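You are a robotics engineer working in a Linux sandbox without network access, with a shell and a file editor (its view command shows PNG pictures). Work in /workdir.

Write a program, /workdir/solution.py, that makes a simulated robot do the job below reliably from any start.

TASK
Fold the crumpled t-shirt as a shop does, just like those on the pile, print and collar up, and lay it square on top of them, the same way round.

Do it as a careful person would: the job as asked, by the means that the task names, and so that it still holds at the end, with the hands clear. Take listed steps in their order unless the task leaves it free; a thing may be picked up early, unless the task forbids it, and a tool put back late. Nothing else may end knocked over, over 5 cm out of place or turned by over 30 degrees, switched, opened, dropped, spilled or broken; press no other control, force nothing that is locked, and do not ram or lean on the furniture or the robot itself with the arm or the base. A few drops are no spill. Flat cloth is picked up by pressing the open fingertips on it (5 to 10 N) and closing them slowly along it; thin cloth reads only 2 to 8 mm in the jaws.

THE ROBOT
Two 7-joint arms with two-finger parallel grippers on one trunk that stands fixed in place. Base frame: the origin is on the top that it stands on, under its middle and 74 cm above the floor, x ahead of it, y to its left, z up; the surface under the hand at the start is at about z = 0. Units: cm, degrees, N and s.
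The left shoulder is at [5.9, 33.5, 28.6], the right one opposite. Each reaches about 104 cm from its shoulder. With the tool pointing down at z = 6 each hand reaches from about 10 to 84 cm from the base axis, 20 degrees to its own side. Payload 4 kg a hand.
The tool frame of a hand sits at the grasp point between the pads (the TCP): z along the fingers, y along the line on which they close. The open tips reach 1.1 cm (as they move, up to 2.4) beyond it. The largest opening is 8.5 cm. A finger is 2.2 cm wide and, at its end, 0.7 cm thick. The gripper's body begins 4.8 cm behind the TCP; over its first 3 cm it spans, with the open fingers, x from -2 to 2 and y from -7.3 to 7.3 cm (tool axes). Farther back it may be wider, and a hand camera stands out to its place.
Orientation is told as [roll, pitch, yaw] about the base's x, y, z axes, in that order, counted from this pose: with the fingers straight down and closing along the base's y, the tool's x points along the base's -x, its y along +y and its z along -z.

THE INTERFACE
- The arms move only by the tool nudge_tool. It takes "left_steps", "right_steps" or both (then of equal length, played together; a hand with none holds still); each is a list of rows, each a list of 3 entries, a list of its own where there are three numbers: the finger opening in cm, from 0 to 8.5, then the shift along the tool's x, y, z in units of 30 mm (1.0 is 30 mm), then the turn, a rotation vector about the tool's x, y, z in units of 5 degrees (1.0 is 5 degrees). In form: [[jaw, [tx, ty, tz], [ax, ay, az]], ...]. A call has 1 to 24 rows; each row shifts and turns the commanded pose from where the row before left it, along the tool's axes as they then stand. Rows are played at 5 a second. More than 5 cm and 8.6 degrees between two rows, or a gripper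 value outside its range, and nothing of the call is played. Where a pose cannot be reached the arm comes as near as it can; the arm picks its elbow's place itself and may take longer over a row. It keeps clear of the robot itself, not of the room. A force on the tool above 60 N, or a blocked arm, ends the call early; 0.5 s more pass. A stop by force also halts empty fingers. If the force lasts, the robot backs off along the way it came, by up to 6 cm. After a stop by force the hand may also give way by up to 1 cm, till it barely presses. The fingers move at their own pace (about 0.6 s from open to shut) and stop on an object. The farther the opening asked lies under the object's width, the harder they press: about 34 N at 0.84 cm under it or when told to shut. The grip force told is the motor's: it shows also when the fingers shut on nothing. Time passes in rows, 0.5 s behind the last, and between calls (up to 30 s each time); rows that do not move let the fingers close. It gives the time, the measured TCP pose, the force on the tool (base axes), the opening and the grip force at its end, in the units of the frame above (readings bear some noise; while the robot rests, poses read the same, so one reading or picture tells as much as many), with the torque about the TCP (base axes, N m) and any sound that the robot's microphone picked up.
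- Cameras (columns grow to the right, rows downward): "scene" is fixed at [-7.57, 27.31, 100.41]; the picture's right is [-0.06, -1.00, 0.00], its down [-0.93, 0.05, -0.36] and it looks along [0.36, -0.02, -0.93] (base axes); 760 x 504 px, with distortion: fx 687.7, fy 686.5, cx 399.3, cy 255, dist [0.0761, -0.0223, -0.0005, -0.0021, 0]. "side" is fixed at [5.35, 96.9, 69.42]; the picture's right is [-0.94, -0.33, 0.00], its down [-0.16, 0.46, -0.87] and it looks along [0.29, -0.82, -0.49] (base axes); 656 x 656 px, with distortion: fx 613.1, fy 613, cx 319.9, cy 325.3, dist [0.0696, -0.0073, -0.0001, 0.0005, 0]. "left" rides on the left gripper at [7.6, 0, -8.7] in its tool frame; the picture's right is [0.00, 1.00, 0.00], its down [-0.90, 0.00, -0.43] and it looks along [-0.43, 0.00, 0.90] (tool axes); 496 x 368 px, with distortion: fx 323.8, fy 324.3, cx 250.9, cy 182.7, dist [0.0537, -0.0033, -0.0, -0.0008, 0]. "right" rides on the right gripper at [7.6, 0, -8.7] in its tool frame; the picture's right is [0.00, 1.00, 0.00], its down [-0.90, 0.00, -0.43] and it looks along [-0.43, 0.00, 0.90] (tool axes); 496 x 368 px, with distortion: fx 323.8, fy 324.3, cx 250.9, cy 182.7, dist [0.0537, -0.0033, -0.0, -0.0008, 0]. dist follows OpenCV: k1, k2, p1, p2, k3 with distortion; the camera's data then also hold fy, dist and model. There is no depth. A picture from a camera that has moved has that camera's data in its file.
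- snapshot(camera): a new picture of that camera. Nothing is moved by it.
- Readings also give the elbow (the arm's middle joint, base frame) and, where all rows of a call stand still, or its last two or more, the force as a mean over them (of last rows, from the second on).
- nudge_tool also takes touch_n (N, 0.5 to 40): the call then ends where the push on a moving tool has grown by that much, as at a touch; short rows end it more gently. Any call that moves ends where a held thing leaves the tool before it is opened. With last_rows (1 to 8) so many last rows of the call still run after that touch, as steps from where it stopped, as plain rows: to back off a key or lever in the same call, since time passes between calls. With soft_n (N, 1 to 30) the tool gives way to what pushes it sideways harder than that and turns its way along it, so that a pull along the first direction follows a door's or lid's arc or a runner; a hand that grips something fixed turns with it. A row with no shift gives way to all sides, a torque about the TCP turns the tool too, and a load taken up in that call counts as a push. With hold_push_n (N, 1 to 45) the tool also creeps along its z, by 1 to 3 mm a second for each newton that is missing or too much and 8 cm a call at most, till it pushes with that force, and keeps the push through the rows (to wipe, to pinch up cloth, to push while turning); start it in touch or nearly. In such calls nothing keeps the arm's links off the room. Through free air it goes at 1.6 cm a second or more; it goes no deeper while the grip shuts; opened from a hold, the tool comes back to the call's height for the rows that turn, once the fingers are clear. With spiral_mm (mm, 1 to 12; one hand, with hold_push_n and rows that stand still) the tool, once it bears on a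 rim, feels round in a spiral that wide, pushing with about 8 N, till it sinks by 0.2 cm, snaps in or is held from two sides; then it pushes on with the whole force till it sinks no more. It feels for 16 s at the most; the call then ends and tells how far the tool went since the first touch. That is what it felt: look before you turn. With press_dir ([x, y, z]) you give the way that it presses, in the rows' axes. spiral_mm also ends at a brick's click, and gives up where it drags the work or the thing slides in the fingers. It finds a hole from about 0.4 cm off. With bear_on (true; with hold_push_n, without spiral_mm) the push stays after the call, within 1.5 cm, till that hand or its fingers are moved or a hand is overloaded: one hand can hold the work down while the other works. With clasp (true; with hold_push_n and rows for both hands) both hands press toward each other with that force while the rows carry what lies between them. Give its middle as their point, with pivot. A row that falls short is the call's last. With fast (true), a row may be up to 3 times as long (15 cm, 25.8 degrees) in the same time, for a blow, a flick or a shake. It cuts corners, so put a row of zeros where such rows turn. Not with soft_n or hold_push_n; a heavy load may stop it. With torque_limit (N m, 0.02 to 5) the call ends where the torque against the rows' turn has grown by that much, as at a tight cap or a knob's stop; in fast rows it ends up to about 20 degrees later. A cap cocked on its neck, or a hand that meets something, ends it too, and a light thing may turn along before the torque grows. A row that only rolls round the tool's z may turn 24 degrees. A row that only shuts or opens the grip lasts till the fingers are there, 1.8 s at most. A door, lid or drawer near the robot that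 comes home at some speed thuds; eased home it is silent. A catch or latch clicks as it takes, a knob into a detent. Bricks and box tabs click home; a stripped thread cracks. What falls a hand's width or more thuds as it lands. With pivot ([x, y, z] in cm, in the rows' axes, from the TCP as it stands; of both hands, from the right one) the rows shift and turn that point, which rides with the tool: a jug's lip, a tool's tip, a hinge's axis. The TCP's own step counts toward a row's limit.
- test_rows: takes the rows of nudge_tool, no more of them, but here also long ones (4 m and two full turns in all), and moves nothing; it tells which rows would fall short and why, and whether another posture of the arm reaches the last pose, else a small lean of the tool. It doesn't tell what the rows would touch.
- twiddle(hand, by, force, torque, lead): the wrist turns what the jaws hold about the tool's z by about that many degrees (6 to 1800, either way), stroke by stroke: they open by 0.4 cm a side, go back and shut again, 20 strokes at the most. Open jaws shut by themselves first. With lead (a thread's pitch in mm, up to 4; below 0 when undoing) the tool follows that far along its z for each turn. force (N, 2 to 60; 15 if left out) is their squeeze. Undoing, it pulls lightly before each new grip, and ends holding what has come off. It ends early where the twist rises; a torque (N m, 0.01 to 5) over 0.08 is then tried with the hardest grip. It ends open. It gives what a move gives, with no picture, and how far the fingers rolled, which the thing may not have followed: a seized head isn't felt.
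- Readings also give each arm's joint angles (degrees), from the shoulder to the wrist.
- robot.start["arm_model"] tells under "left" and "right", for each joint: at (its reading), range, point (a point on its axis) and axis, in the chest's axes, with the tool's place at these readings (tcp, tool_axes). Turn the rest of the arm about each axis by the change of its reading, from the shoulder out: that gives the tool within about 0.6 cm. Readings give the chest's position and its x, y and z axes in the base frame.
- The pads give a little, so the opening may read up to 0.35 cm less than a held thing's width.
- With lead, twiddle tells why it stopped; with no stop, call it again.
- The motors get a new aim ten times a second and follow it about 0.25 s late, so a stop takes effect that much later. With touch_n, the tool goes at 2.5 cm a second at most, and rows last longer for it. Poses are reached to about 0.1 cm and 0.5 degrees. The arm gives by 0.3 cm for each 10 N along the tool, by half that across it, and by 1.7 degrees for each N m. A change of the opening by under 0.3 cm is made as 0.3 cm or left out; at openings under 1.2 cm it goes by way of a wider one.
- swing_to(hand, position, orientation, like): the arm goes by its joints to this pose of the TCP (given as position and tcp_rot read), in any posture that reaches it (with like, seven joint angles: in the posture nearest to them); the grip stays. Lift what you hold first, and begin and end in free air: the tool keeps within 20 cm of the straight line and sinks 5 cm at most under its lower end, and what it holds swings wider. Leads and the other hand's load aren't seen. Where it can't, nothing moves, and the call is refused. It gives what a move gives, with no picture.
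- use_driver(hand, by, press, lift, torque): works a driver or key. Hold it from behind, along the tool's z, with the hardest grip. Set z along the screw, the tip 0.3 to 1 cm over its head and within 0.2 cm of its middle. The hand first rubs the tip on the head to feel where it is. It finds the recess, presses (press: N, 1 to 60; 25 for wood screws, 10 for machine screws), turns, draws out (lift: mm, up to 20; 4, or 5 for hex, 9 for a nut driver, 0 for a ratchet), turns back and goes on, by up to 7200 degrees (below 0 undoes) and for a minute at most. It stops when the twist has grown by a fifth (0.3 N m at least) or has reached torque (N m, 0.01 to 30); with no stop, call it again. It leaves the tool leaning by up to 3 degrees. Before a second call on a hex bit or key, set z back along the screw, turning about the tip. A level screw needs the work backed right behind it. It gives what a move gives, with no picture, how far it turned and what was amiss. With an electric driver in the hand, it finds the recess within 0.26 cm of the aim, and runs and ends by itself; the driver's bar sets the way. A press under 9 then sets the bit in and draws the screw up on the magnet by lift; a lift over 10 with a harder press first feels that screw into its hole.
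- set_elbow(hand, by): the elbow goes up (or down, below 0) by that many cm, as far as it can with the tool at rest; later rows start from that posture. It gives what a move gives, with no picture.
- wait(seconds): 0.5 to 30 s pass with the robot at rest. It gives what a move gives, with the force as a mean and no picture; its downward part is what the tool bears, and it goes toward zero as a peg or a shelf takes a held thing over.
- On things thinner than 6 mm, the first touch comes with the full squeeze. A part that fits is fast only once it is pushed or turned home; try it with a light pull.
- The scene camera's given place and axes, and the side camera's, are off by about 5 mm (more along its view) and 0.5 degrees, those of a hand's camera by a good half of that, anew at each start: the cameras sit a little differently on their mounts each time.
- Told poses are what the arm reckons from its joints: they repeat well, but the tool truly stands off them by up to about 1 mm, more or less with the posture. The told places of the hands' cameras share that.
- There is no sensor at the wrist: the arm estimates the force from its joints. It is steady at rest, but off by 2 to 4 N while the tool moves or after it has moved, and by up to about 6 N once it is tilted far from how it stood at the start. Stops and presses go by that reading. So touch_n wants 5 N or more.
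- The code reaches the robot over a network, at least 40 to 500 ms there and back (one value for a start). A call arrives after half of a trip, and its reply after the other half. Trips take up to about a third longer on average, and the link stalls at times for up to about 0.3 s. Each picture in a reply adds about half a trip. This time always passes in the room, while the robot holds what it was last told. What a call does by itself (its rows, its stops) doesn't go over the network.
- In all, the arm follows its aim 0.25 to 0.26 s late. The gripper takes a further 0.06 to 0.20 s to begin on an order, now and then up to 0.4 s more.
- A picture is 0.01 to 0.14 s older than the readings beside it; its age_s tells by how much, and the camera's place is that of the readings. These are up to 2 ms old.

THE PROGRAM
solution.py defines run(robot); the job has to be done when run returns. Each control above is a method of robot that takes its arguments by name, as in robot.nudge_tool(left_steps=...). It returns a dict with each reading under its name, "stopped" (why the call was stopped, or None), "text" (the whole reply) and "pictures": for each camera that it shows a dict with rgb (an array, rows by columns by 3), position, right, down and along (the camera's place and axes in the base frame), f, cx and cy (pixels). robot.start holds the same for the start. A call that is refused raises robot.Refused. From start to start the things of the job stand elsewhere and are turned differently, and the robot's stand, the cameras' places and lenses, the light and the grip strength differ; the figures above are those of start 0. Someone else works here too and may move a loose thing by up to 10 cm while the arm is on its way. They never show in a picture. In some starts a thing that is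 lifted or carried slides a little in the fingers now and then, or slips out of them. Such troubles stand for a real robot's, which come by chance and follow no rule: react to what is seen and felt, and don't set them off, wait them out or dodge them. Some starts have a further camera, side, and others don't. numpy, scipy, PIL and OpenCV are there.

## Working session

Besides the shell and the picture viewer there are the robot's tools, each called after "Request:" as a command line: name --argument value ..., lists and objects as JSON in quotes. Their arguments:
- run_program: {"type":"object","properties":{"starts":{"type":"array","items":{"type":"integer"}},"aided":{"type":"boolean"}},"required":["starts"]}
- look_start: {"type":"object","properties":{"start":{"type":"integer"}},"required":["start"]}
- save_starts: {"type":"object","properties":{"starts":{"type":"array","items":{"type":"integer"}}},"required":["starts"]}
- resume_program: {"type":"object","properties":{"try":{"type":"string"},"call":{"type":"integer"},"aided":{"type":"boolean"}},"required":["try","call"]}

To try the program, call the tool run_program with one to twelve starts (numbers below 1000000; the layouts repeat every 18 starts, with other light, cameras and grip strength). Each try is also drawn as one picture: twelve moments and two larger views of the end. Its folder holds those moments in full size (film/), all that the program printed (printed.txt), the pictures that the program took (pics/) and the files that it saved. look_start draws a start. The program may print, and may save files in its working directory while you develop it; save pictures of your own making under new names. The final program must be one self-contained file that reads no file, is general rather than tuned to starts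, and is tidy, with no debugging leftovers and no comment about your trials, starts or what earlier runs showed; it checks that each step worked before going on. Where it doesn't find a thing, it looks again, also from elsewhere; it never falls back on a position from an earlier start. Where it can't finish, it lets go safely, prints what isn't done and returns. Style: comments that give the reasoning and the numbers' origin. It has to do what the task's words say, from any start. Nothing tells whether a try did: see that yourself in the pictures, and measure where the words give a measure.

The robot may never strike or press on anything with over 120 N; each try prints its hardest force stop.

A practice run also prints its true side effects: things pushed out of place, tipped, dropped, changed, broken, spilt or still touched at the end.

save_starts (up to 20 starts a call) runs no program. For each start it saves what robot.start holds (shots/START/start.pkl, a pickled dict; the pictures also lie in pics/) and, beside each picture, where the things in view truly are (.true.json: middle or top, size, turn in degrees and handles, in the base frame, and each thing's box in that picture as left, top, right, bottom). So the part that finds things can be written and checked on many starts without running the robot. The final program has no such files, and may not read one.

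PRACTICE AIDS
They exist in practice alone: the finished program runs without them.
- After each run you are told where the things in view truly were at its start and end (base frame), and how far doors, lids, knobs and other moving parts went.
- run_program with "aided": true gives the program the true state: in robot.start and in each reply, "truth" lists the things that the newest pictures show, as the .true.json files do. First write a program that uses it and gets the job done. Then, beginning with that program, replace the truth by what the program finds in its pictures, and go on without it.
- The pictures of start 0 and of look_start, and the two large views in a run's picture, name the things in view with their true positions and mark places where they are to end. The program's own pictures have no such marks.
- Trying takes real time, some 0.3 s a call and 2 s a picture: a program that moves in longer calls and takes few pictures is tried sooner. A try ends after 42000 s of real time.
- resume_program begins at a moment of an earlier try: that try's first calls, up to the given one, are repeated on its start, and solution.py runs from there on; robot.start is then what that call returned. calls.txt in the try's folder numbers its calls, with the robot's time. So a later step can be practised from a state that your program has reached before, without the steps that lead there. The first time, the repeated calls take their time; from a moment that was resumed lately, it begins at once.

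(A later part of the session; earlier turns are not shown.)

```bash
cd /workdir && cat dev/c_plan.py dev/d_arms.py
```

```text
# ---------------------------------------------------------------- planning the arms

TIP = 2.3  # the nearly shut fingertips reach this far beyond the TCP; paths are told for that point
SELF_GAP = 1.5  # kept between the robot's own parts, beyond the balls that cover them
APPROACH = 11  # the height from which the fingertips go straight down
LEAN_STEP = 9
LEANS = np.array([(x, y) for x in range(-63, 64, LEAN_STEP) for y in range(-63, 64, LEAN_STEP)
                  if np.hypot(x, y) < 68], float)
LEAN_CHANGE = np.linalg.norm(LEANS[:, None] - LEANS, axis=-1)
FIXED_PARTS = {h: np.vstack([MAST, column_balls(OTHER[h])]) for h in HANDS}


def leaned(yaw, lean):
    """Tool axes at this yaw, with the hand's body leaning from upright by the level vector `lean` (degrees)."""
    lean = np.asarray(lean, float)
    axis = np.stack([-lean[..., 1], lean[..., 0], 0 * lean[..., 0]], -1)
    tilt = Rotation.from_rotvec(axis.reshape(-1, 3), degrees=True).as_matrix().reshape(lean.shape[:-1] + (3, 3))
    return tilt @ tool(yaw)


def joints_for(hand, tip, R):
    return inverse(hand, tip - TIP * R[..., 2], R)


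def slack(room, hand, q, other=None):
    """The least room (cm) that postures q leave to anything; 4 degrees to a joint's end count as 1 cm."""
    lost = np.isnan(q).any(-1)
    q = np.nan_to_num(q)
    balls = arm_balls(hand, q)
    gaps = [room.clearance(balls), gap_between(balls, FIXED_PARTS[hand]) - SELF_GAP,
            gap_between(balls[..., -len(HAND_BALLS):, :], column_balls(hand)) - SELF_GAP,
            (JOINT_LIMIT - (8, 5, 0, 3, 70, 5, 14) - abs(q)).min(-1) / 4,
            (q[..., 3] - 26) / 5, (q[..., 5] - 14) / 4]  # a straight elbow or wrist is singular
    if other is not None:
        gaps.append(gap_between(balls, other) - SELF_GAP)
    return np.where(lost, -20, np.min(gaps, 0))


def real_slack(room, paths):
    """The least room left along the joint paths {hand: q} of both arms, once their elbows have drifted."""
    real = {h: drifted(h, q) if len(q) > 1 else q for h, q in paths.items()}
    balls = {h: arm_balls(h, q) for h, q in real.items()}
    gaps = [gap_between(*balls.values()) - 0.8]
    for h, q in real.items():
        gaps += [room.clearance(balls[h]), gap_between(balls[h], FIXED_PARTS[h]), (q[:, 5] - 4) / 4]
    return min(gap.min() for gap in gaps)


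class Way:
    """How a pinched point is to be carried: the fingertips' points, and how far the cloth has turned at each.
    The jaws close along the bearing `closing`, give or take `play`, and may then twist the cloth by `give`;
    `wish` are the leans that suit the cloth best. With `ends_level`, both fingertips come down together.
    At the point with the index `pause`, the elbows are brought back to where they were planned."""

    def __init__(self, tips, turns=0, closing=0, play=30, wish=0., give=35, ends_level=False, pause=None):
        self.tips, self.closing, self.play, self.give = np.asarray(tips, float), closing, play, give
        self.pause = pause
        self.turns, self.ends_level = np.broadcast_to(np.asarray(turns, float), len(self.tips)), ends_level
        self.wish = np.broadcast_to(wish, (len(self.tips), 2))

    def holds(self, room, hand):
        """The ways for this hand to pinch, best first: (cost, yaws, lean). Both fingertips must meet the
        table together, so the hand may lean only about the line on which they close."""
        off, side, pitch = np.array(list(itertools.product(np.linspace(-self.play, self.play, 1 + 2 * (self.play // 15)),
                                                           (90, -90), range(-48, 49, 8)))).T
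        yaw = self.closing + side + off
        lean = heading(yaw).T * pitch[:, None]
        R = leaned(yaw, lean)
        room_left = np.minimum(*(slack(room, hand, joints_for(hand, self.tips[0] + z * UP, R)) for z in (0, APPROACH)))
        # The last joint is at mid range with the camera outward; it must not run into its end on the way.
        azimuth = np.unwrap(bearing((self.tips - SHOULDER[hand]).T), period=360)
        wound = wrap(yaw - azimuth[0] - 180)[:, None] + self.turns - azimuth + azimuth[0]
        twist = np.clip(np.clip(wound, -140, 140) - wound, -self.give, self.give) * np.minimum(np.arange(len(azimuth)) / 3, 1)
        wound = abs(wound + twist).max(1)
        cost = (((lean - self.wish[0]) ** 2).sum(1) / 600 + (off / 40) ** 2 + np.maximum(1.5 - room_left, 0) ** 2
                + (np.maximum(wound - 120, 0) / 30) ** 2 + (abs(twist).max(1) / 30) ** 2)
        return [(cost[i], yaw[i] + self.turns + twist[i], lean[i])
                for i in np.argsort(cost) if room_left[i] > 0 and wound[i] < 160]


class Track:
    """A way with a hand on it: the tool's yaw and lean at each point."""

    def __init__(self, hand, way, yaws, lean):
        self.hand, self.way, self.tips, self.wish, self.yaws = hand, way, way.tips.copy(), way.wish, yaws
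        self.leans = np.tile(lean, (len(self.tips), 1))

    def axes(self):
        return leaned(self.yaws, self.leans)

    def joints(self):
        return joints_for(self.hand, self.tips, self.axes())

    def balls(self):
        return arm_balls(self.hand, np.nan_to_num(self.joints()))

    def poses(self):
        return [(tip - TIP * R[:, 2], R) for tip, R in zip(self.tips, self.axes())]

    def choose_leans(self, room, other):
        """Lean as little as reach and clearance allow: a shortest path over a grid of leans."""
        R = leaned(self.yaws[:, None], np.broadcast_to(LEANS, (len(self.tips),) + LEANS.shape))
        room_left = slack(room, self.hand, joints_for(self.hand, self.tips[:, None], R), other[:, None])
        cost = ((LEANS - self.wish[:, None]) ** 2).sum(-1) / 900 + 3 * np.maximum(1.2 - room_left, 0) ** 2 + 30 * (room_left < 0)
        cost[-1] += self.way.ends_level * (LEANS @ heading(self.yaws[-1] + 90) / 3) ** 2
        change = np.where(LEAN_CHANGE < 2.3 * LEAN_STEP, (LEAN_CHANGE / 14) ** 2, 1e4)
        total, back = (np.linalg.norm(LEANS - self.leans[0], axis=-1) / 8) ** 2 + cost[1], []
        for row in cost[2:]:
            ways = total[:, None] + change
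            back.append(ways.argmin(0))
            total = ways.min(0) + row
        nodes = [int(total.argmin())]
        for step in back[::-1]:
            nodes.append(step[nodes[-1]])
        self.leans[1:] = LEANS[nodes[::-1]]


class Carry:
    """Tracks that are played together, with the resting posture of a hand that has none.
    Unless the cloth is `held` already, the hands first come down on it from above."""

    def __init__(self, room, tracks, held=False):
        self.room, self.tracks, self.hands, self.rest = room, tracks, [t.hand for t in tracks], {}
        for t in tracks:
            t.choose_leans(room, np.full((len(t.tips), 1, 4), (0, 0, -99, 1)))
        if len(tracks) == 1:
            idle, t = OTHER[tracks[0].hand], tracks[0]
            cloth = np.array([[x, y, z, 8] for x, y, top in t.tips for z in (0, top / 2)])
            self.rest[idle] = parking(room, idle, np.vstack([t.balls()[::2, 5::2].reshape(-1, 4), cloth]))
        for t in (tracks + tracks[::-1][1:]):
            if self.least_slack() > 1.2:
                break
            t.choose_leans(room, self.beside(t))
        self.slack = self.least_slack() if held else min(self.least_slack(), self.choose_approach())
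        if self.slack > 0:
            paths = {t.hand: t.joints() if held else np.vstack([self.approach[t.hand], t.joints()]) for t in tracks}
            pause, rest = tracks[0].way.pause, {h: q[None] for h, q in self.rest.items()}
            for part in (slice(pause + 2), slice(pause + 1, None)) if pause else (slice(None),):
                self.slack = min(self.slack, real_slack(room, rest | {h: q[part] for h, q in paths.items()}))
        self.strain = sum(((t.leans - t.wish)[[0, -1]] ** 2).sum() / 600 + ((t.leans - t.wish) ** 2).sum(1).mean() / 900
                          for t in tracks) + max(1.2 - self.slack, 0) ** 2

    def beside(self, track):
        other = OTHER[track.hand]
        if other in self.rest:
            return np.tile(arm_balls(other, self.rest[other]), (len(track.tips), 1, 1))
        return next(t.balls() for t in self.tracks if t.hand == other)

    def least_slack(self):
        # A jump of a wrist joint means that it would have to turn through its end.
        return min(-20 if abs(np.diff(t.joints(), axis=0)).max() > 100 else
                   slack(self.room, t.hand, t.joints(), self.beside(t)).min() for t in self.tracks)

    def choose_approach(self):
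        """The postures from which the hands go down to pinch: two hands start a little apart, so that the
        second can swing in beside the first. Returns the room that they leave."""
        middle, options = np.mean([t.tips[0] for t in self.tracks], 0), []
        for spread in (0, 2, 4):
            q = {t.hand: joints_for(t.hand, t.tips[0] + APPROACH * UP + spread * unit(t.tips[0] - middle), t.axes()[0])
                 for t in self.tracks} | self.rest
            balls = {h: arm_balls(h, np.nan_to_num(q[h])) for h in HANDS}
            room_left = min(slack(self.room, h, q[h], balls[OTHER[h]]) for h in self.hands)
            options.append((min(room_left, 1) + min(gap_between(*balls.values()), 7) / 10 - spread / 100, room_left, q))
        _, room_left, self.approach = max(options, key=lambda o: o[0])
        return room_left

    def paths(self, first, end=None):
        return {t.hand: t.poses()[first:end] for t in self.tracks}


def plan_carry(room, ways, orders=None, tries=3):
    """The best Carry along these ways (one or two), or None."""
    options = []
    for hands in orders or itertools.permutations(HANDS, len(ways)):
        holds = [way.holds(room, hand)[:18] for hand, way in zip(hands, ways)]
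        if not all(holds):
            continue
        apart = np.full([len(some) for some in holds], 9.)
        for height in (0, APPROACH) if len(ways) > 1 else ():
            spread = unit(ways[0].tips[0] - ways[1].tips[0]) * 2 * (height > 0)
            first, second = (np.array([arm_balls(hand, np.nan_to_num(joints_for(
                hand, way.tips[0] + height * UP + sign * spread, leaned(yaws[0], lean)))) for _, yaws, lean in some])
                for hand, way, some, sign in zip(hands, ways, holds, (1, -1)))
            apart = np.minimum(apart, gap_between(first[:, None], second) - SELF_GAP)
        for pick in np.argwhere(apart > 0):
            chosen = [some[i] for some, i in zip(holds, pick)]
            options.append((sum(c[0] for c in chosen) + max(1.5 - apart[tuple(pick)], 0) ** 2, hands, chosen))
    best, tried = None, []
    for cost, hands, chosen in sorted(options, key=lambda o: o[0]):
        yaws = np.array([c[1][0] for c in chosen])
        if any(hands == h and abs(wrap(yaws - y)).max() < 40 for h, y in tried):
            continue
        tried.append((hands, yaws))
        carry = Carry(room, [Track(h, way, *hold[1:]) for h, way, hold in zip(hands, ways, chosen)])
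        carry.strain += cost / 3
        if carry.slack > 0 and (best is None or carry.strain < best.strain):
            best = carry
        if len(tried) >= tries or (best and best.strain < 2):
            break
    return best


def route(room, hand, start, goal, other):
    """Joint waypoints from start to goal, clear of everything and above the cloth; None if there are none."""
    ends = np.array([start, goal], float)
    least = min(0.5, slack(room, hand, ends, other).min() - 0.3)
    floor = min(11, (arm_balls(hand, ends)[..., 2] - arm_balls(hand, ends)[..., 3]).min() - 1)

    def free(a, b):
        q = np.linspace(a, b, 3 + int(abs(b - a)[:4].max() / 4 + abs(b - a)[4:].max() / 15))
        balls = arm_balls(hand, q)
        return slack(room, hand, q, other).min() >= least and (balls[..., 2] - balls[..., 3]).min() >= floor

    # Detours lead through postures with the arm drawn in or raised. The shortest way is tried,
    # and a blocked piece of it struck off, till one is free.
    vias = np.array([[b, lean, 0, bend, 0, wrist, ends[:, 6].mean()] for b in range(-160, 161, 20) for lean, bend, wrist in
                     ((-12, 100, 92), (-25, 125, 80), (-8, 78, 108), (10, 95, 75), (-30, 100, 108), (5, 125, 50), (-38, 135, 75))])
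    nodes = np.vstack([ends, vias[slack(room, hand, vias, other) > 0.5]])
    apart = abs(nodes[:, None] - nodes) @ (1, 1, .5, .7, .2, .3, .1)
    length, tested = apart + 25, set()
    length[2:, 2:][apart[2:, 2:] > 110] = np.inf
    for _ in range(150):
        before = dijkstra(length, indices=1, return_predecessors=True)[1]
        if before[0] < 0:
            break
        way = [0]
        while way[-1] != 1:
            way.append(before[way[-1]])
        for a, b in zip(way, way[1:]):
            if (a, b) not in tested and not free(nodes[a], nodes[b]):
                length[a, b] = length[b, a] = np.inf
                break
            tested.add((a, b))
        else:
            return list(nodes[way[1:]])
    return None


def drawn_in(room, hand, start=None):
    """The postures in which an arm can wait; with `start`, those that the wall does not cut off from there."""
    q = np.array([[b, lean, 0, bend, 0, 180 - lean - bend, 0] for b in range(-130, 131, 10)
                  for lean, bend in ((-10, 100), (-20, 122))], float)
    if start is None:
        return q
    reached = [p for p in q[slack(room, hand, q) > 0.5] if route(room, hand, start, p, None)]
    return np.array(reached) if reached else q


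def parking(room, hand, away_from):
    """The drawn-in posture that keeps the arm farthest from these balls."""
    q = room.waiting[hand]
    apart = gap_between(arm_balls(hand, q)[:, 5:], away_from)
    score = np.minimum(apart, 28) - 10 * np.maximum(1.5 - slack(room, hand, q), 0) - abs(q[:, 0]) / 40
    return q[score.argmax()]


# ---------------------------------------------------------------- moving the arms

class Arms:
    """The robot's calls in base-frame terms."""

    def __init__(self, robot, room):
        self.robot, self.room, self.state = robot, room, robot.start
        self.jaw = {h: 8.5 for h in HANDS}

    def pose(self, hand):
        roll, pitch, yaw = self.state[hand + '_tcp_rot']
        return np.array(self.state[hand + '_position'], float), tool(yaw, pitch, roll)

    def tip(self, hand):
        p, R = self.pose(hand)
        return p + TIP * R[:, 2]

    def stance(self, hand):
        """The tool's yaw and lean, as `leaned` takes them."""
        R = self.pose(hand)[1]
        lean = unit(-R[:2, 2]) * np.degrees(np.arccos(min(1, -R[2, 2])))
        return told_angles((leaned(0, lean) @ TOOL_DOWN).T @ R)[2], lean

    def joints(self, hand):
        return np.array(self.state[hand + '_joint angles'], float)

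    def drift(self, hand):
        """How far the elbow is from its place above the line from shoulder to wrist."""
        planned = inverse(hand, *self.pose(hand))
        return np.nan_to_num(np.linalg.norm(forward(hand, planned)[0] - forward(hand, self.joints(hand))[0]))

    def gap(self, hand):
        return self.state[hand + '_finger_gap']

    def mark(self, name, cam):
        return dict(cam, rgb=balanced(cam['rgb']), hidden=hidden_by_robot(cam, name, {h: self.joints(h) for h in HANDS}))

    def picture(self, name):
        return self.mark(name, self.robot.snapshot(camera=name)['pictures'][name])

    def _send(self, rows, **options):
        self.state = self.robot.nudge_tool(**{h + '_steps': r for h, r in rows.items()}, **options)

    def play(self, paths, stride=4.8, **options):
        """Run the hands through lists of poses; True if they arrived. A row that falls short ends its call,
        so the rest is sent again from there, without the pose that was out of reach."""
        goals = list(zip(*paths.values()))
        while goals:
            here = {h: self.pose(h) for h in paths}
            rows, leg_of_row = {h: [] for h in paths}, []
            for leg, goal in enumerate(goals):
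                steps = {h: (p - here[h][0], turn_between(here[h][1], R)) for h, (p, R) in zip(paths, goal)}
                n = max(1 + int(max(np.linalg.norm(d) / stride, np.linalg.norm(w) / 8.3)) for d, w in steps.values())
                for (h, (d, w)), pose in zip(steps.items(), goal):
                    for i in range(n):
                        R = here[h][1] @ Rotation.from_rotvec(w * i / n, degrees=True).as_matrix()
                        rows[h].append([float(self.jaw[h]), (R.T @ d / n / 3).tolist(), (w / n / 5).tolist()])
                    here[h] = pose
                leg_of_row += [leg] * n
            self._send({h: r[:24] for h, r in rows.items()}, **options)
            if self.state['stopped']:
                return False
            short = re.search(r'as far as the arm can: row (\d+)', self.state['text'])
            goals = goals[leg_of_row[int(short[1]) - 1] + 1:] if short else goals[(leg_of_row + [len(goals)])[min(24, len(leg_of_row))]:]
        return all(np.linalg.norm(self.pose(h)[0] - path[-1][0]) < 3 for h, path in paths.items())

    def must_play(self, paths, **options):
        """Like play, but only the cloth's slipping out may end the move early."""
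        if not self.play(paths, **options) and 'left the tool' not in (self.state['stopped'] or ''):
            raise Trouble('an arm did not get along its way: %s' % (self.state['stopped'] or 'out of reach'))

    def work_jaws(self, openings, **options):
        self._send({h: [[float(w), [0, 0, 0], [0, 0, 0]] for w in ws] for h, ws in openings.items()}, **options)
        self.jaw.update({h: ws[-1] for h, ws in openings.items()})

    def settle(self, hand):
        """Brings a drifted elbow back. The tool strays by about 1.5 cm during a swing that moves it by 10."""
        (p, R), drift = self.pose(hand), self.drift(hand)
        for q in np.linspace(self.joints(hand), inverse(hand, p, R), 1 + round(drift / 10 + 0.4))[1:]:
            try:
                self.state = self.robot.swing_to(hand=hand, position=p.tolist(), orientation=told_angles(R).tolist(),
                                                 like=q.tolist())
            except self.robot.Refused:
                return

    def _swing(self, hand, goal):
        """By the joints, in pieces whose bow stays well within the 20 cm that swing_to allows."""
        start = self.joints(hand)
        pieces = 1 + int(abs(goal - start)[0] * 0.011)
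        for q in np.linspace(start, goal, pieces + 1)[1:]:
            _, wrist, R = forward(hand, q)
            p = wrist + WRIST_TO_TCP * R[:, 2]
            try:
                self.state = self.robot.swing_to(hand=hand, position=p.tolist(), orientation=told_angles(R).tolist(),
                                                 like=q.tolist())
            except self.robot.Refused:
                _, wrists, axes = forward(hand, np.linspace(self.joints(hand), q, 12)[1:])
                self.play({hand: list(zip(wrists + WRIST_TO_TCP * axes[..., 2], axes))})
            if np.linalg.norm(self.pose(hand)[0] - p) > 2:
                raise Trouble('the %s arm did not get to where it was sent' % hand)

    def find_ways(self, goals, making_way=True):
        """Moves [(hand, waypoints)] that bring the arms to these postures, one making way if need be."""
        orders = [[(h, goals[h]) for h in order] for order in itertools.permutations(goals)]
        for h in HANDS if making_way else ():
            passing = np.vstack([arm_balls(OTHER[h], q) for q in
                                 np.linspace(self.joints(OTHER[h]), goals.get(OTHER[h], self.joints(OTHER[h])), 4)])
            orders.append([(h, parking(self.room, h, passing))] + [(k, goals[k]) for k in (OTHER[h], h) if k in goals])
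        for order in orders:
            now, moves = {h: self.joints(h) for h in HANDS}, []
            for hand, goal in order:
                way = route(self.room, hand, now[hand], goal, arm_balls(OTHER[hand], now[OTHER[hand]]))
                if way is None or slack(self.room, hand, goal, arm_balls(OTHER[hand], now[OTHER[hand]])) < -0.5:
                    break
                moves.append((hand, way))
                now[hand] = goal
            else:
                return moves
        return None

    def travel(self, goals):
        moves = self.find_ways(goals)
        if moves is None:
            raise Trouble('no free way for the arms')
        for hand, way in moves:
            for q in way:
                if abs(q - self.joints(hand)).max() > 3:
                    self._swing(hand, q)
```

```bash
cd /workdir && cat dev/e_eyes.py dev/f_find.py
```

```text
# ---------------------------------------------------------------- looking

def balanced(rgb):
    """The picture with the table, its largest bright and colourless part, made a neutral 180."""
    px = rgb[::4, ::4].reshape(-1, 3).astype(np.float32)
    plain = px[np.ptp(px, axis=1) < 0.27 * px.max(1)]
    if len(plain) < 300:
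        return rgb.astype(np.float32)
    light = plain.sum(1)
    return rgb * (180 / np.maximum(np.median(plain[light >= np.median(light)], 0), 1)).astype(np.float32)


def in_view(lens, eye, R, points, balls):
    """Which points a hand's camera at `eye` would see past its open fingers and the robot's links."""
    h, w = lens['rgb'].shape[:2]
    u, v = project(dict(lens, position=eye, right=R[:, 1], down=R @ (-.902, 0, -.431), along=R @ (-.431, 0, .902)),
                   points).T
    framed = (u > 6) & (u < w - 6) & (v > 6) & (v < h - 6) & ((v < 0.6 * h) | (abs(u - w / 2) < 0.2 * w))
    rays, centres = points - eye, balls[:, :3] - eye
    t = np.clip(rays @ centres.T / (rays ** 2).sum(1)[:, None], 0, 1)
    return framed & (np.linalg.norm(t[..., None] * rays[:, None] - centres, axis=-1) > balls[:, 3] + 1).all(1)


def look_at(arms, points, heights=(50, 57, 64), avoid=()):
    """A hand's picture of these points from as nearly above as may be, and away from the places in `avoid`."""
    room, centre = arms.room, (points.min(0) + points.max(0)) / 2
    eyes = np.array([centre + (x, y, z) for x in range(-24, 25, 8) for y in range(-24, 25, 8) for z in heights])
    eyes, yaws = np.repeat(eyes, 12, 0), np.tile(np.arange(0, 360, 30), len(eyes))
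    off = eyes - centre
    slant = np.degrees(np.arctan2(np.hypot(*off[:, :2].T), off[:, 2]))
    # The points are put 8 degrees above the middle of the picture, whose lower corners the fingers cover.
    R = leaned(0, unit(off[:, :2]) * slant[:, None]) @ TOOL_DOWN @ tool(yaws, LENS_PITCH - 8)
    cost = (slant / 20) ** 2 + off[:, 2] / 40
    for place in avoid:
        cost += np.maximum(18 - np.linalg.norm((eyes - place)[:, :2], axis=1), 0)
    sight = np.array([[*(centre + (0, 0, z)), np.ptp(points[:, :2], axis=0).max() / 2.5] for z in (0, 25, 50)])
    options = []
    for hand in HANDS:
        other, lens = OTHER[hand], arms.robot.start['pictures'][hand]
        q = inverse(hand, eyes - R @ LENS, R)
        for rest, effort in ((arms.joints(other), 0), (parking(room, other, np.vstack([sight, column_balls(hand)])), .3)):
            beside = arm_balls(other, rest)
            able = np.flatnonzero(slack(room, hand, q, beside) > 1)
            for i in able[np.argsort(cost[able])[:150]]:
                balls = np.vstack([beside, MAST, *map(column_balls, HANDS), arm_balls(hand, q[i])[:-len(HAND_BALLS)]])
                missed = 1 - in_view(lens, eyes[i], R[i], points, balls).mean()
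                way = abs(q[i] - arms.joints(hand)).max() / 400
                options.append((20 * missed + cost[i] + effort + way, hand, {other: rest, hand: q[i]}))
    for _, hand, goals in sorted(options, key=lambda o: o[0])[:25]:
        if arms.find_ways(goals) is not None:
            arms.travel(goals)
            if arms.jaw[hand] < 8.5:
                arms.work_jaws({hand: [8.5]})
            cam = arms.picture(hand)
            room.add(cam)
            return cam
    raise Trouble('no place to look from')


def patch(centre, radius, z=0.):
    """Points that fill a level disc."""
    return np.array([at(centre + radius * r * heading(a), z) for r in (0.5, 1) for a in range(0, 360, 20)])


# ---------------------------------------------------------------- finding the pile and the shirt

DISC_RADIUS = 4.68  # of the print's blue disc, measured on the pile's shirts
RING = 3.5 * heading(np.arange(0, 360, 20)).T


def blue_pixels(rgb):
    r, g, b = np.moveaxis(cv2.GaussianBlur(np.asarray(rgb, np.float32), (0, 0), 1.0), -1, 0)
    return (b - g > 0.13 * b + 2) & (g - r > 0.2 * g) & (b > 45)


def read_prints(cam, centre, half, z):
    """Every whole print, taken to lie on the level z: (middle of its disc, bearing of the collar, radius)."""
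    chart = Chart(centre, half, 5)
    rgb, free, blue, cloth = chart.warp(cam, z, cam['rgb'], ~cam['hidden'], blue_pixels(cam['rgb']), cloth_pixels(cam['rgb']))
    xy, found = chart.cells(), []
    blue = shrink(blue * free > 0.5, 1)
    blobs = ndimage.label(grow(blue, 2 * chart.scale))[0] * grow(blue, 1)  # the fish cuts the disc in two
    for i in 1 + np.flatnonzero(np.bincount(blobs.ravel())[1:] > 15 * chart.scale ** 2):
        hull = cv2.convexHull(xy[blobs == i].astype(np.float32))
        moments, reach = cv2.moments(hull), cv2.minEnclosingCircle(hull)[1]
        middle, radius = np.array([moments['m10'], moments['m01']]) / moments['m00'], np.sqrt(moments['m00'] / np.pi)
        if not (3.5 < reach < 6.2 and radius > 0.85 * reach):
            continue
        # The text is a bar paler than the cloth, just beyond the disc on the side away from the collar.
        red = rgb[..., 0] / np.maximum(rgb[..., 1], 1)
        pale = np.clip((red - np.median(red[cloth > 0.5])) / 0.3, 0, 1) * (free > 0.5)
        bar = np.array([(x, y) for x in np.arange(-5, 5.1, 0.5) for y in (-0.4, 0, 0.4)])

        def contrast(a, d):
            rows = [chart.read(pale, middle + (bar - (0, d + e)) @ turn2(a - 90).T).mean() for e in (0, -1.3, 1.4)]
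            return rows[0] - max(rows[1:]), a, d

        _, a, d = max(contrast(a, d) for a in range(0, 360, 5) for d in radius * np.arange(1.2, 1.6, 0.1))
        strength, a, d = max(contrast(a + b, d + e) for b in range(-6, 7) for e in (-0.3, 0, 0.3))
        if strength > 0.3:
            found.append((middle, a + 1, reach))  # the letters' weight slants the bar by a degree
    return found


class Pile(Frame):
    """The top shirt of the pile, from its middle."""
    size = np.array([18.9, 22.9])
    DISC_AT = -2.25  # where a folded shirt's print lies along its length

    def __init__(self, disc_middle, collar, top):
        self.centre, self.top = disc_middle - self.DISC_AT * heading(collar), top
        super().__init__(self.centre, collar)
        # A shirt drawn on to the pile ends about 2 degrees anticlockwise of its way, so the way is turned against that.
        self.aim = Frame(self.world((0.4, 0)), collar - 2)

    def box(self, margin):
        return self.world(np.array([(-1, -1), (1, -1), (1, 1), (-1, 1)]) * (self.size / 2 + margin))

    def distance(self, xy):
        """From its sides, below 0 within them; the lower shirts stand out a little."""
        outside = abs(self.local(xy)) - self.size / 2 - 0.7
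        return np.linalg.norm(np.maximum(outside, 0), axis=-1) + np.minimum(outside.max(-1), 0)

    def covers(self, cam):
        """The pixels of a picture that the pile may fill; its lower shirts stand out by up to a centimetre."""
        outline = project(cam, [at(xy, z) for xy in self.box(0.9) for z in (0, self.top - 1)])
        mask = np.zeros(cam['hidden'].shape, np.uint8)
        if outline.min() > -5e3:
            cv2.fillConvexPoly(mask, cv2.convexHull(outline.astype(np.int32)), 1)
        return mask > 0


def piles_in(cam, centre, half):
    """The prints that lie well above the table, in the middle of a cloth rectangle of a folded shirt's size."""
    found, cloth = [], ndimage.binary_fill_holes(cloth_pixels(cam['rgb']))
    for middle, collar, radius in read_prints(cam, centre, half, 6):
        # A print that looks larger than it is lies nearer to the camera.
        eye, nearer = cam['position'], DISC_RADIUS / radius
        top = eye[2] - (eye[2] - 6) * nearer
        level = (top + 6) / 2 if eye[2] < 55 else 6
        pile = Pile(eye[:2] + (middle - eye[:2]) * (eye[2] - level) / (eye[2] - 6), collar, level)
        ring = np.vstack([np.linspace(a, b, 8) for a, b in zip(pile.box(-2.8), np.roll(pile.box(-2.8), 1, 0))])
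        u, v = project(cam, np.c_[ring, np.full(len(ring), level)]).T
        seen = ndimage.map_coordinates((~cam['hidden']).astype(float), [v, u], order=0) > 0
        if seen.mean() > 0.6 and ndimage.map_coordinates(cloth.astype(float), [v, u], order=0)[seen].mean() > 0.7:
            found.append(pile)
    return found


class Sighting:
    """The shirt as seen from above, put together from one or more pictures."""

    def __init__(self, room, cams, near, z):
        self.chart = chart = Chart(near, 62, 4)
        self.known, cloth, self.blue = np.zeros((3, chart.n, chart.n), bool)
        self.rgb = np.zeros((chart.n, chart.n, 3), np.float32)
        on_table = grow(chart.fill(room.corners), 10 * chart.scale)
        for cam in cams:
            pile = room.pile.covers(cam)
            teal = cloth_pixels(cam['rgb']) & ~pile
            free = ~cam['hidden'] | teal  # nothing on the robot is teal
            rgb, free, teal, blue = chart.warp(cam, z, cam['rgb'], free, teal, blue_pixels(cam['rgb']) & teal)
            new = (free > 0.99) & ~self.known
            self.rgb[new], cloth[new], self.blue[new] = rgb[new], teal[new] > 0.5, blue[new] > 0.5
            self.known |= new
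        # White and orange of the print are holes in the teal; a gap in the cloth that shows the table is larger.
        parts, count = ndimage.label(grow(shrink(cloth & on_table, 2), 2))
        sizes = np.bincount(parts.ravel(), minlength=2)[1:] / chart.scale ** 2
        self.mask = ndimage.binary_fill_holes(grow(parts == 1 + sizes.argmax(), 2) & cloth) if sizes.max() > 100 else parts < 0
        self.blue &= shrink(self.mask, 2)
        self.area = self.mask.sum() / chart.scale ** 2
        self.points = chart.cells()[self.mask]
        self.cut_off = chart.cells()[grow(self.mask, 2) & ~self.known]
        if self.area:
            self.centre = self.points.mean(0)
            contours = cv2.findContours(self.mask.astype(np.uint8), cv2.RETR_EXTERNAL, cv2.CHAIN_APPROX_NONE)[0]
            self.outline = chart.world(max(contours, key=len)[:, 0])
            prints = [p for cam in cams for p in read_prints(cam, self.centre, 30, z) if chart.read(self.blue, p[0][None] + RING).mean() > 0.5]
            self.print = prints[0] if prints else None

    def inside(self, xy, margin):
        """The nearest point that lies this far inside the outline."""
        core = self.chart.cells()[shrink(self.mask, margin * self.chart.scale)]
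        return core[np.linalg.norm(core - xy, axis=1).argmin()]

    def tip_near(self, xy, radius=5.):
        """The outline's sharpest point within this radius, and the direction from it into the cloth."""
        apart = np.linalg.norm(self.outline - xy, axis=1)
        nearby = self.outline[apart <= max(radius, apart.min())]
        inside = np.linalg.norm(self.points[::3] - nearby[:, None], axis=-1) < 5
        best = inside.sum(1).argmin()
        return nearby[best], unit(self.points[::3][inside[best]].mean(0) - nearby[best])


def note_pile(room, cam):
    """Someone may have moved the pile: take it from any picture that shows it well."""
    found = [p for p in piles_in(cam, room.pile.centre, 26) if np.linalg.norm(p.centre - room.pile.centre) < 14]
    if found:
        room.pile = min(found, key=lambda p: np.linalg.norm(p.centre - room.pile.centre))
    return bool(found)


def survey(arms, cams, pile=None):
    """Finds the table and, unless it is given, the pile; returns where the shirt is."""
    room = arms.room
    for cam in cams:
        room.add(cam)
        room.fit()
    chart, visited = room.chart, []
    cells = chart.cells()
    for _ in range(9):
        room.pile = pile or next((p for cam in cams[::-1] for p in piles_in(cam, room.corners.mean(0), 80)), None)
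        on_table = grow(chart.fill(room.corners), 4)
        seen, cloth = np.zeros((2, chart.n, chart.n))
        for cam in cams:
            free = ~cam['hidden'] & ~(room.pile.covers(cam) if room.pile else False)
            free, teal = chart.warp(cam, 2, free, cloth_pixels(cam['rgb']) & free)
            seen, cloth = seen + free, cloth + teal
        parts, count = ndimage.label(shrink(on_table & (cloth > 0.5 * seen + 0.1), 1))
        blobs = sorted((cells[parts == i + 1] for i in range(count)), key=len, reverse=True)
        blobs = [b.mean(0) for b in blobs if len(b) > 25]
        if room.pile and blobs:
            return blobs[0]
        # Something is missing: look at any cloth not yet seen from above, then at the largest unseen part of the table.
        unseen = ndimage.uniform_filter((grow(on_table, 8) & (seen < 0.5)) + 0.01 * on_table, 31) * shrink(on_table, 10)
        for place in visited:
            unseen[np.linalg.norm(cells - place, axis=-1) < 18] = 0
        places = [b for b in blobs if all(np.linalg.norm(b - v) > 12 for v in visited)]
        visited.append(places[0] if places else cells.reshape(-1, 2)[unseen.argmax()])
        cams.append(look_at(arms, patch(visited[-1], 24)))
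        room.fit()
    raise Trouble('the %s was not found' % ('shirt' if room.pile else 'pile'))


def see_shirt(arms, points):
    """Looks at the shirt from above, again and from elsewhere till all of it has been seen.
    Points above the table tell of a folded shirt, which is seen from nearer."""
    room, cams, near = arms.room, [], points.mean(0)[:2]
    z, heights = (2, (40, 46)) if points[0, 2] else (0.8, (52, 60, 68))
    for attempt in range(4):
        cams.append(look_at(arms, points, heights, avoid=[c['position'] for c in cams]))
        room.fit()
        note_pile(room, cams[-1])
        shirt = Sighting(room, cams, near, z)
        if shirt.area and len(shirt.cut_off) < 24:
            return shirt
        if shirt.area:
            points = np.vstack([patch(xy, 7) for xy in shirt.cut_off[::1 + len(shirt.cut_off) // 5]] + [patch(shirt.centre, 8)])
        else:
            points = patch(near + 18 * heading(120 * attempt), 25)
    if shirt.area:
        return shirt
    raise Trouble('the shirt was not found')


# The right half of the flat shirt, measured from above: x across, y toward the collar, 0 at the neck's middle.
HALF = np.array([(0, 0), (3.5, 0.2), (5.2, 1.0), (13.5, -2.8), (24.2, -10), (19, -18), (15.8, -16.6), (15.8, -41.2)])
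PATTERN = np.vstack([HALF, HALF[:0:-1] * (-1, 1)])
HALF_WIDTH, LENGTH, DISC, MIDDLE = 15.8, 41.2, np.array([0, -12.2]), np.array([0, -20])


class Fit(Frame):
    """The pattern laid over a sighting so that as much of their outlines agree as can. Folds only take cloth
    away from the pattern, so outline that falls inside it costs nothing and outline outside it does."""
    STATIONS = np.arange(-6, -37, -3.)
    sheet = Chart((0, -20), 60, 4)
    inside = sheet.fill(PATTERN)
    distance = (ndimage.distance_transform_edt(~inside) - ndimage.distance_transform_edt(inside)) / sheet.scale

    def __init__(self, shirt):
        """A print that shows whole holds the pattern, to within about 1 cm and 5 degrees."""
        self.shirt, edge = shirt, shirt.outline[::3]

        def agreement(pose):
            return self.merit(self.sheet.read(self.distance, (edge - pose[:2]) @ turn2(pose[2])), 0.9).mean()

        def loss(pose):
            if not shirt.print:
                return -agreement(pose)
            off = pose[:2] + turn2(pose[2]) @ DISC - shirt.print[0]
            return -agreement(pose) + 0.1 * (off @ off + (wrap(pose[2] + 90 - shirt.print[1]) / 8) ** 2)

        starts = self.guesses(edge) if not shirt.print else \
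            [np.r_[shirt.print[0] - DISC[1] * heading(shirt.print[1]), shirt.print[1] - 90 + a] for a in (-5, 0, 5)]
        best = min((minimize(loss, p, method='Nelder-Mead',
                             options=dict(initial_simplex=p + np.eye(4, 3) * (1, 1, 3), xatol=.05, fatol=2e-4))
                    for p in starts), key=lambda r: r.fun)
        self.agreement = agreement(best.x)
        self.place(best.x[:2], best.x[2] + 90)

    def place(self, neck, collar):
        super().__init__(neck, collar)
        self.outline = self.local(self.shirt.outline)

    def edge(self, side):
        """How far out the cloth reaches on this side, from the shoulder to the hem."""
        return np.array([self.side_at(side, y) for y in self.STATIONS])

    def square_up(self, sides):
        """Turns the frame till the folds on these sides run along it, midway between the print and the neck."""
        for _ in range(3):
            collar = self.collar - np.degrees(np.mean([np.polyfit(self.STATIONS, s * self.edge(s), 1)[0] for s in sides]))
            self.place(self.shirt.print[0] - DISC[1] * heading(collar), collar)
        self.place(self.world((self.neck_at(0) / 2, 0)), self.collar)

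    def guesses(self, edge):
        grid, trials = Chart(self.shirt.centre, 50, 1), []
        drawn = np.zeros((grid.n, grid.n), np.float32)
        np.add.at(drawn, tuple(np.clip(np.round(grid.pixel(edge)), 0, grid.n - 1).astype(int).T[::-1]), 1)
        wide, offsets = self.merit(self.distance, 1.4), Chart((0, 0), 68, 1).cells()
        for angle in range(0, 360, 6):
            scores = cv2.matchTemplate(self.sheet.read(wide, offsets @ turn2(angle) + (0, -20)), drawn, cv2.TM_CCORR)
            row, column = np.unravel_index(scores.argmax(), scores.shape)
            middle = self.shirt.centre - (np.array([column, row]) - (len(scores) - 1) / 2)
            trials.append((scores.max(), *(middle + 20 * heading(angle + 90)), angle))
        return [np.array(t[1:]) for t in sorted(trials, reverse=True)[:5]]

    @staticmethod
    def merit(distance, width):
        return np.exp(-(distance / width) ** 2 / 2) - 0.35 * np.clip(distance - 1, 0, 5)

    def shown(self, *corners, within=1.5):
        """The part of this run of the pattern's outline that the sighting's outline follows."""
        points = self.world(np.vstack([np.linspace(a, b, 2 + int(np.linalg.norm(np.subtract(a, b)))) for a, b in zip(corners, corners[1:])]))
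        return (np.linalg.norm(points[:, None] - self.shirt.outline, axis=-1).min(1) < within).mean()

    def face_up(self):
        """Whether the body lies print up. Blue at the very outline, with no text to go with it, is on a flap."""
        shirt = self.shirt
        if shirt.print:
            return True
        cell, red = shirt.chart.scale ** -2, shirt.rgb[..., 0] / np.maximum(shirt.rgb[..., 1], 1)
        text = (red > np.median(red[shirt.mask]) + 0.2) & (red < 1.1) & shrink(shirt.mask, 6) & ~grow(shirt.blue, 5)
        on_flap = (shirt.blue & ~shrink(shirt.mask, 6)).sum() * cell > 1.5
        note('text %.1f blue %.1f' % (text.sum() * cell, shirt.blue.sum() * cell), 'on flap', on_flap)  #DBG
        return text.sum() * cell > 2 or (shirt.blue.sum() * cell > 4 and not on_flap)
```

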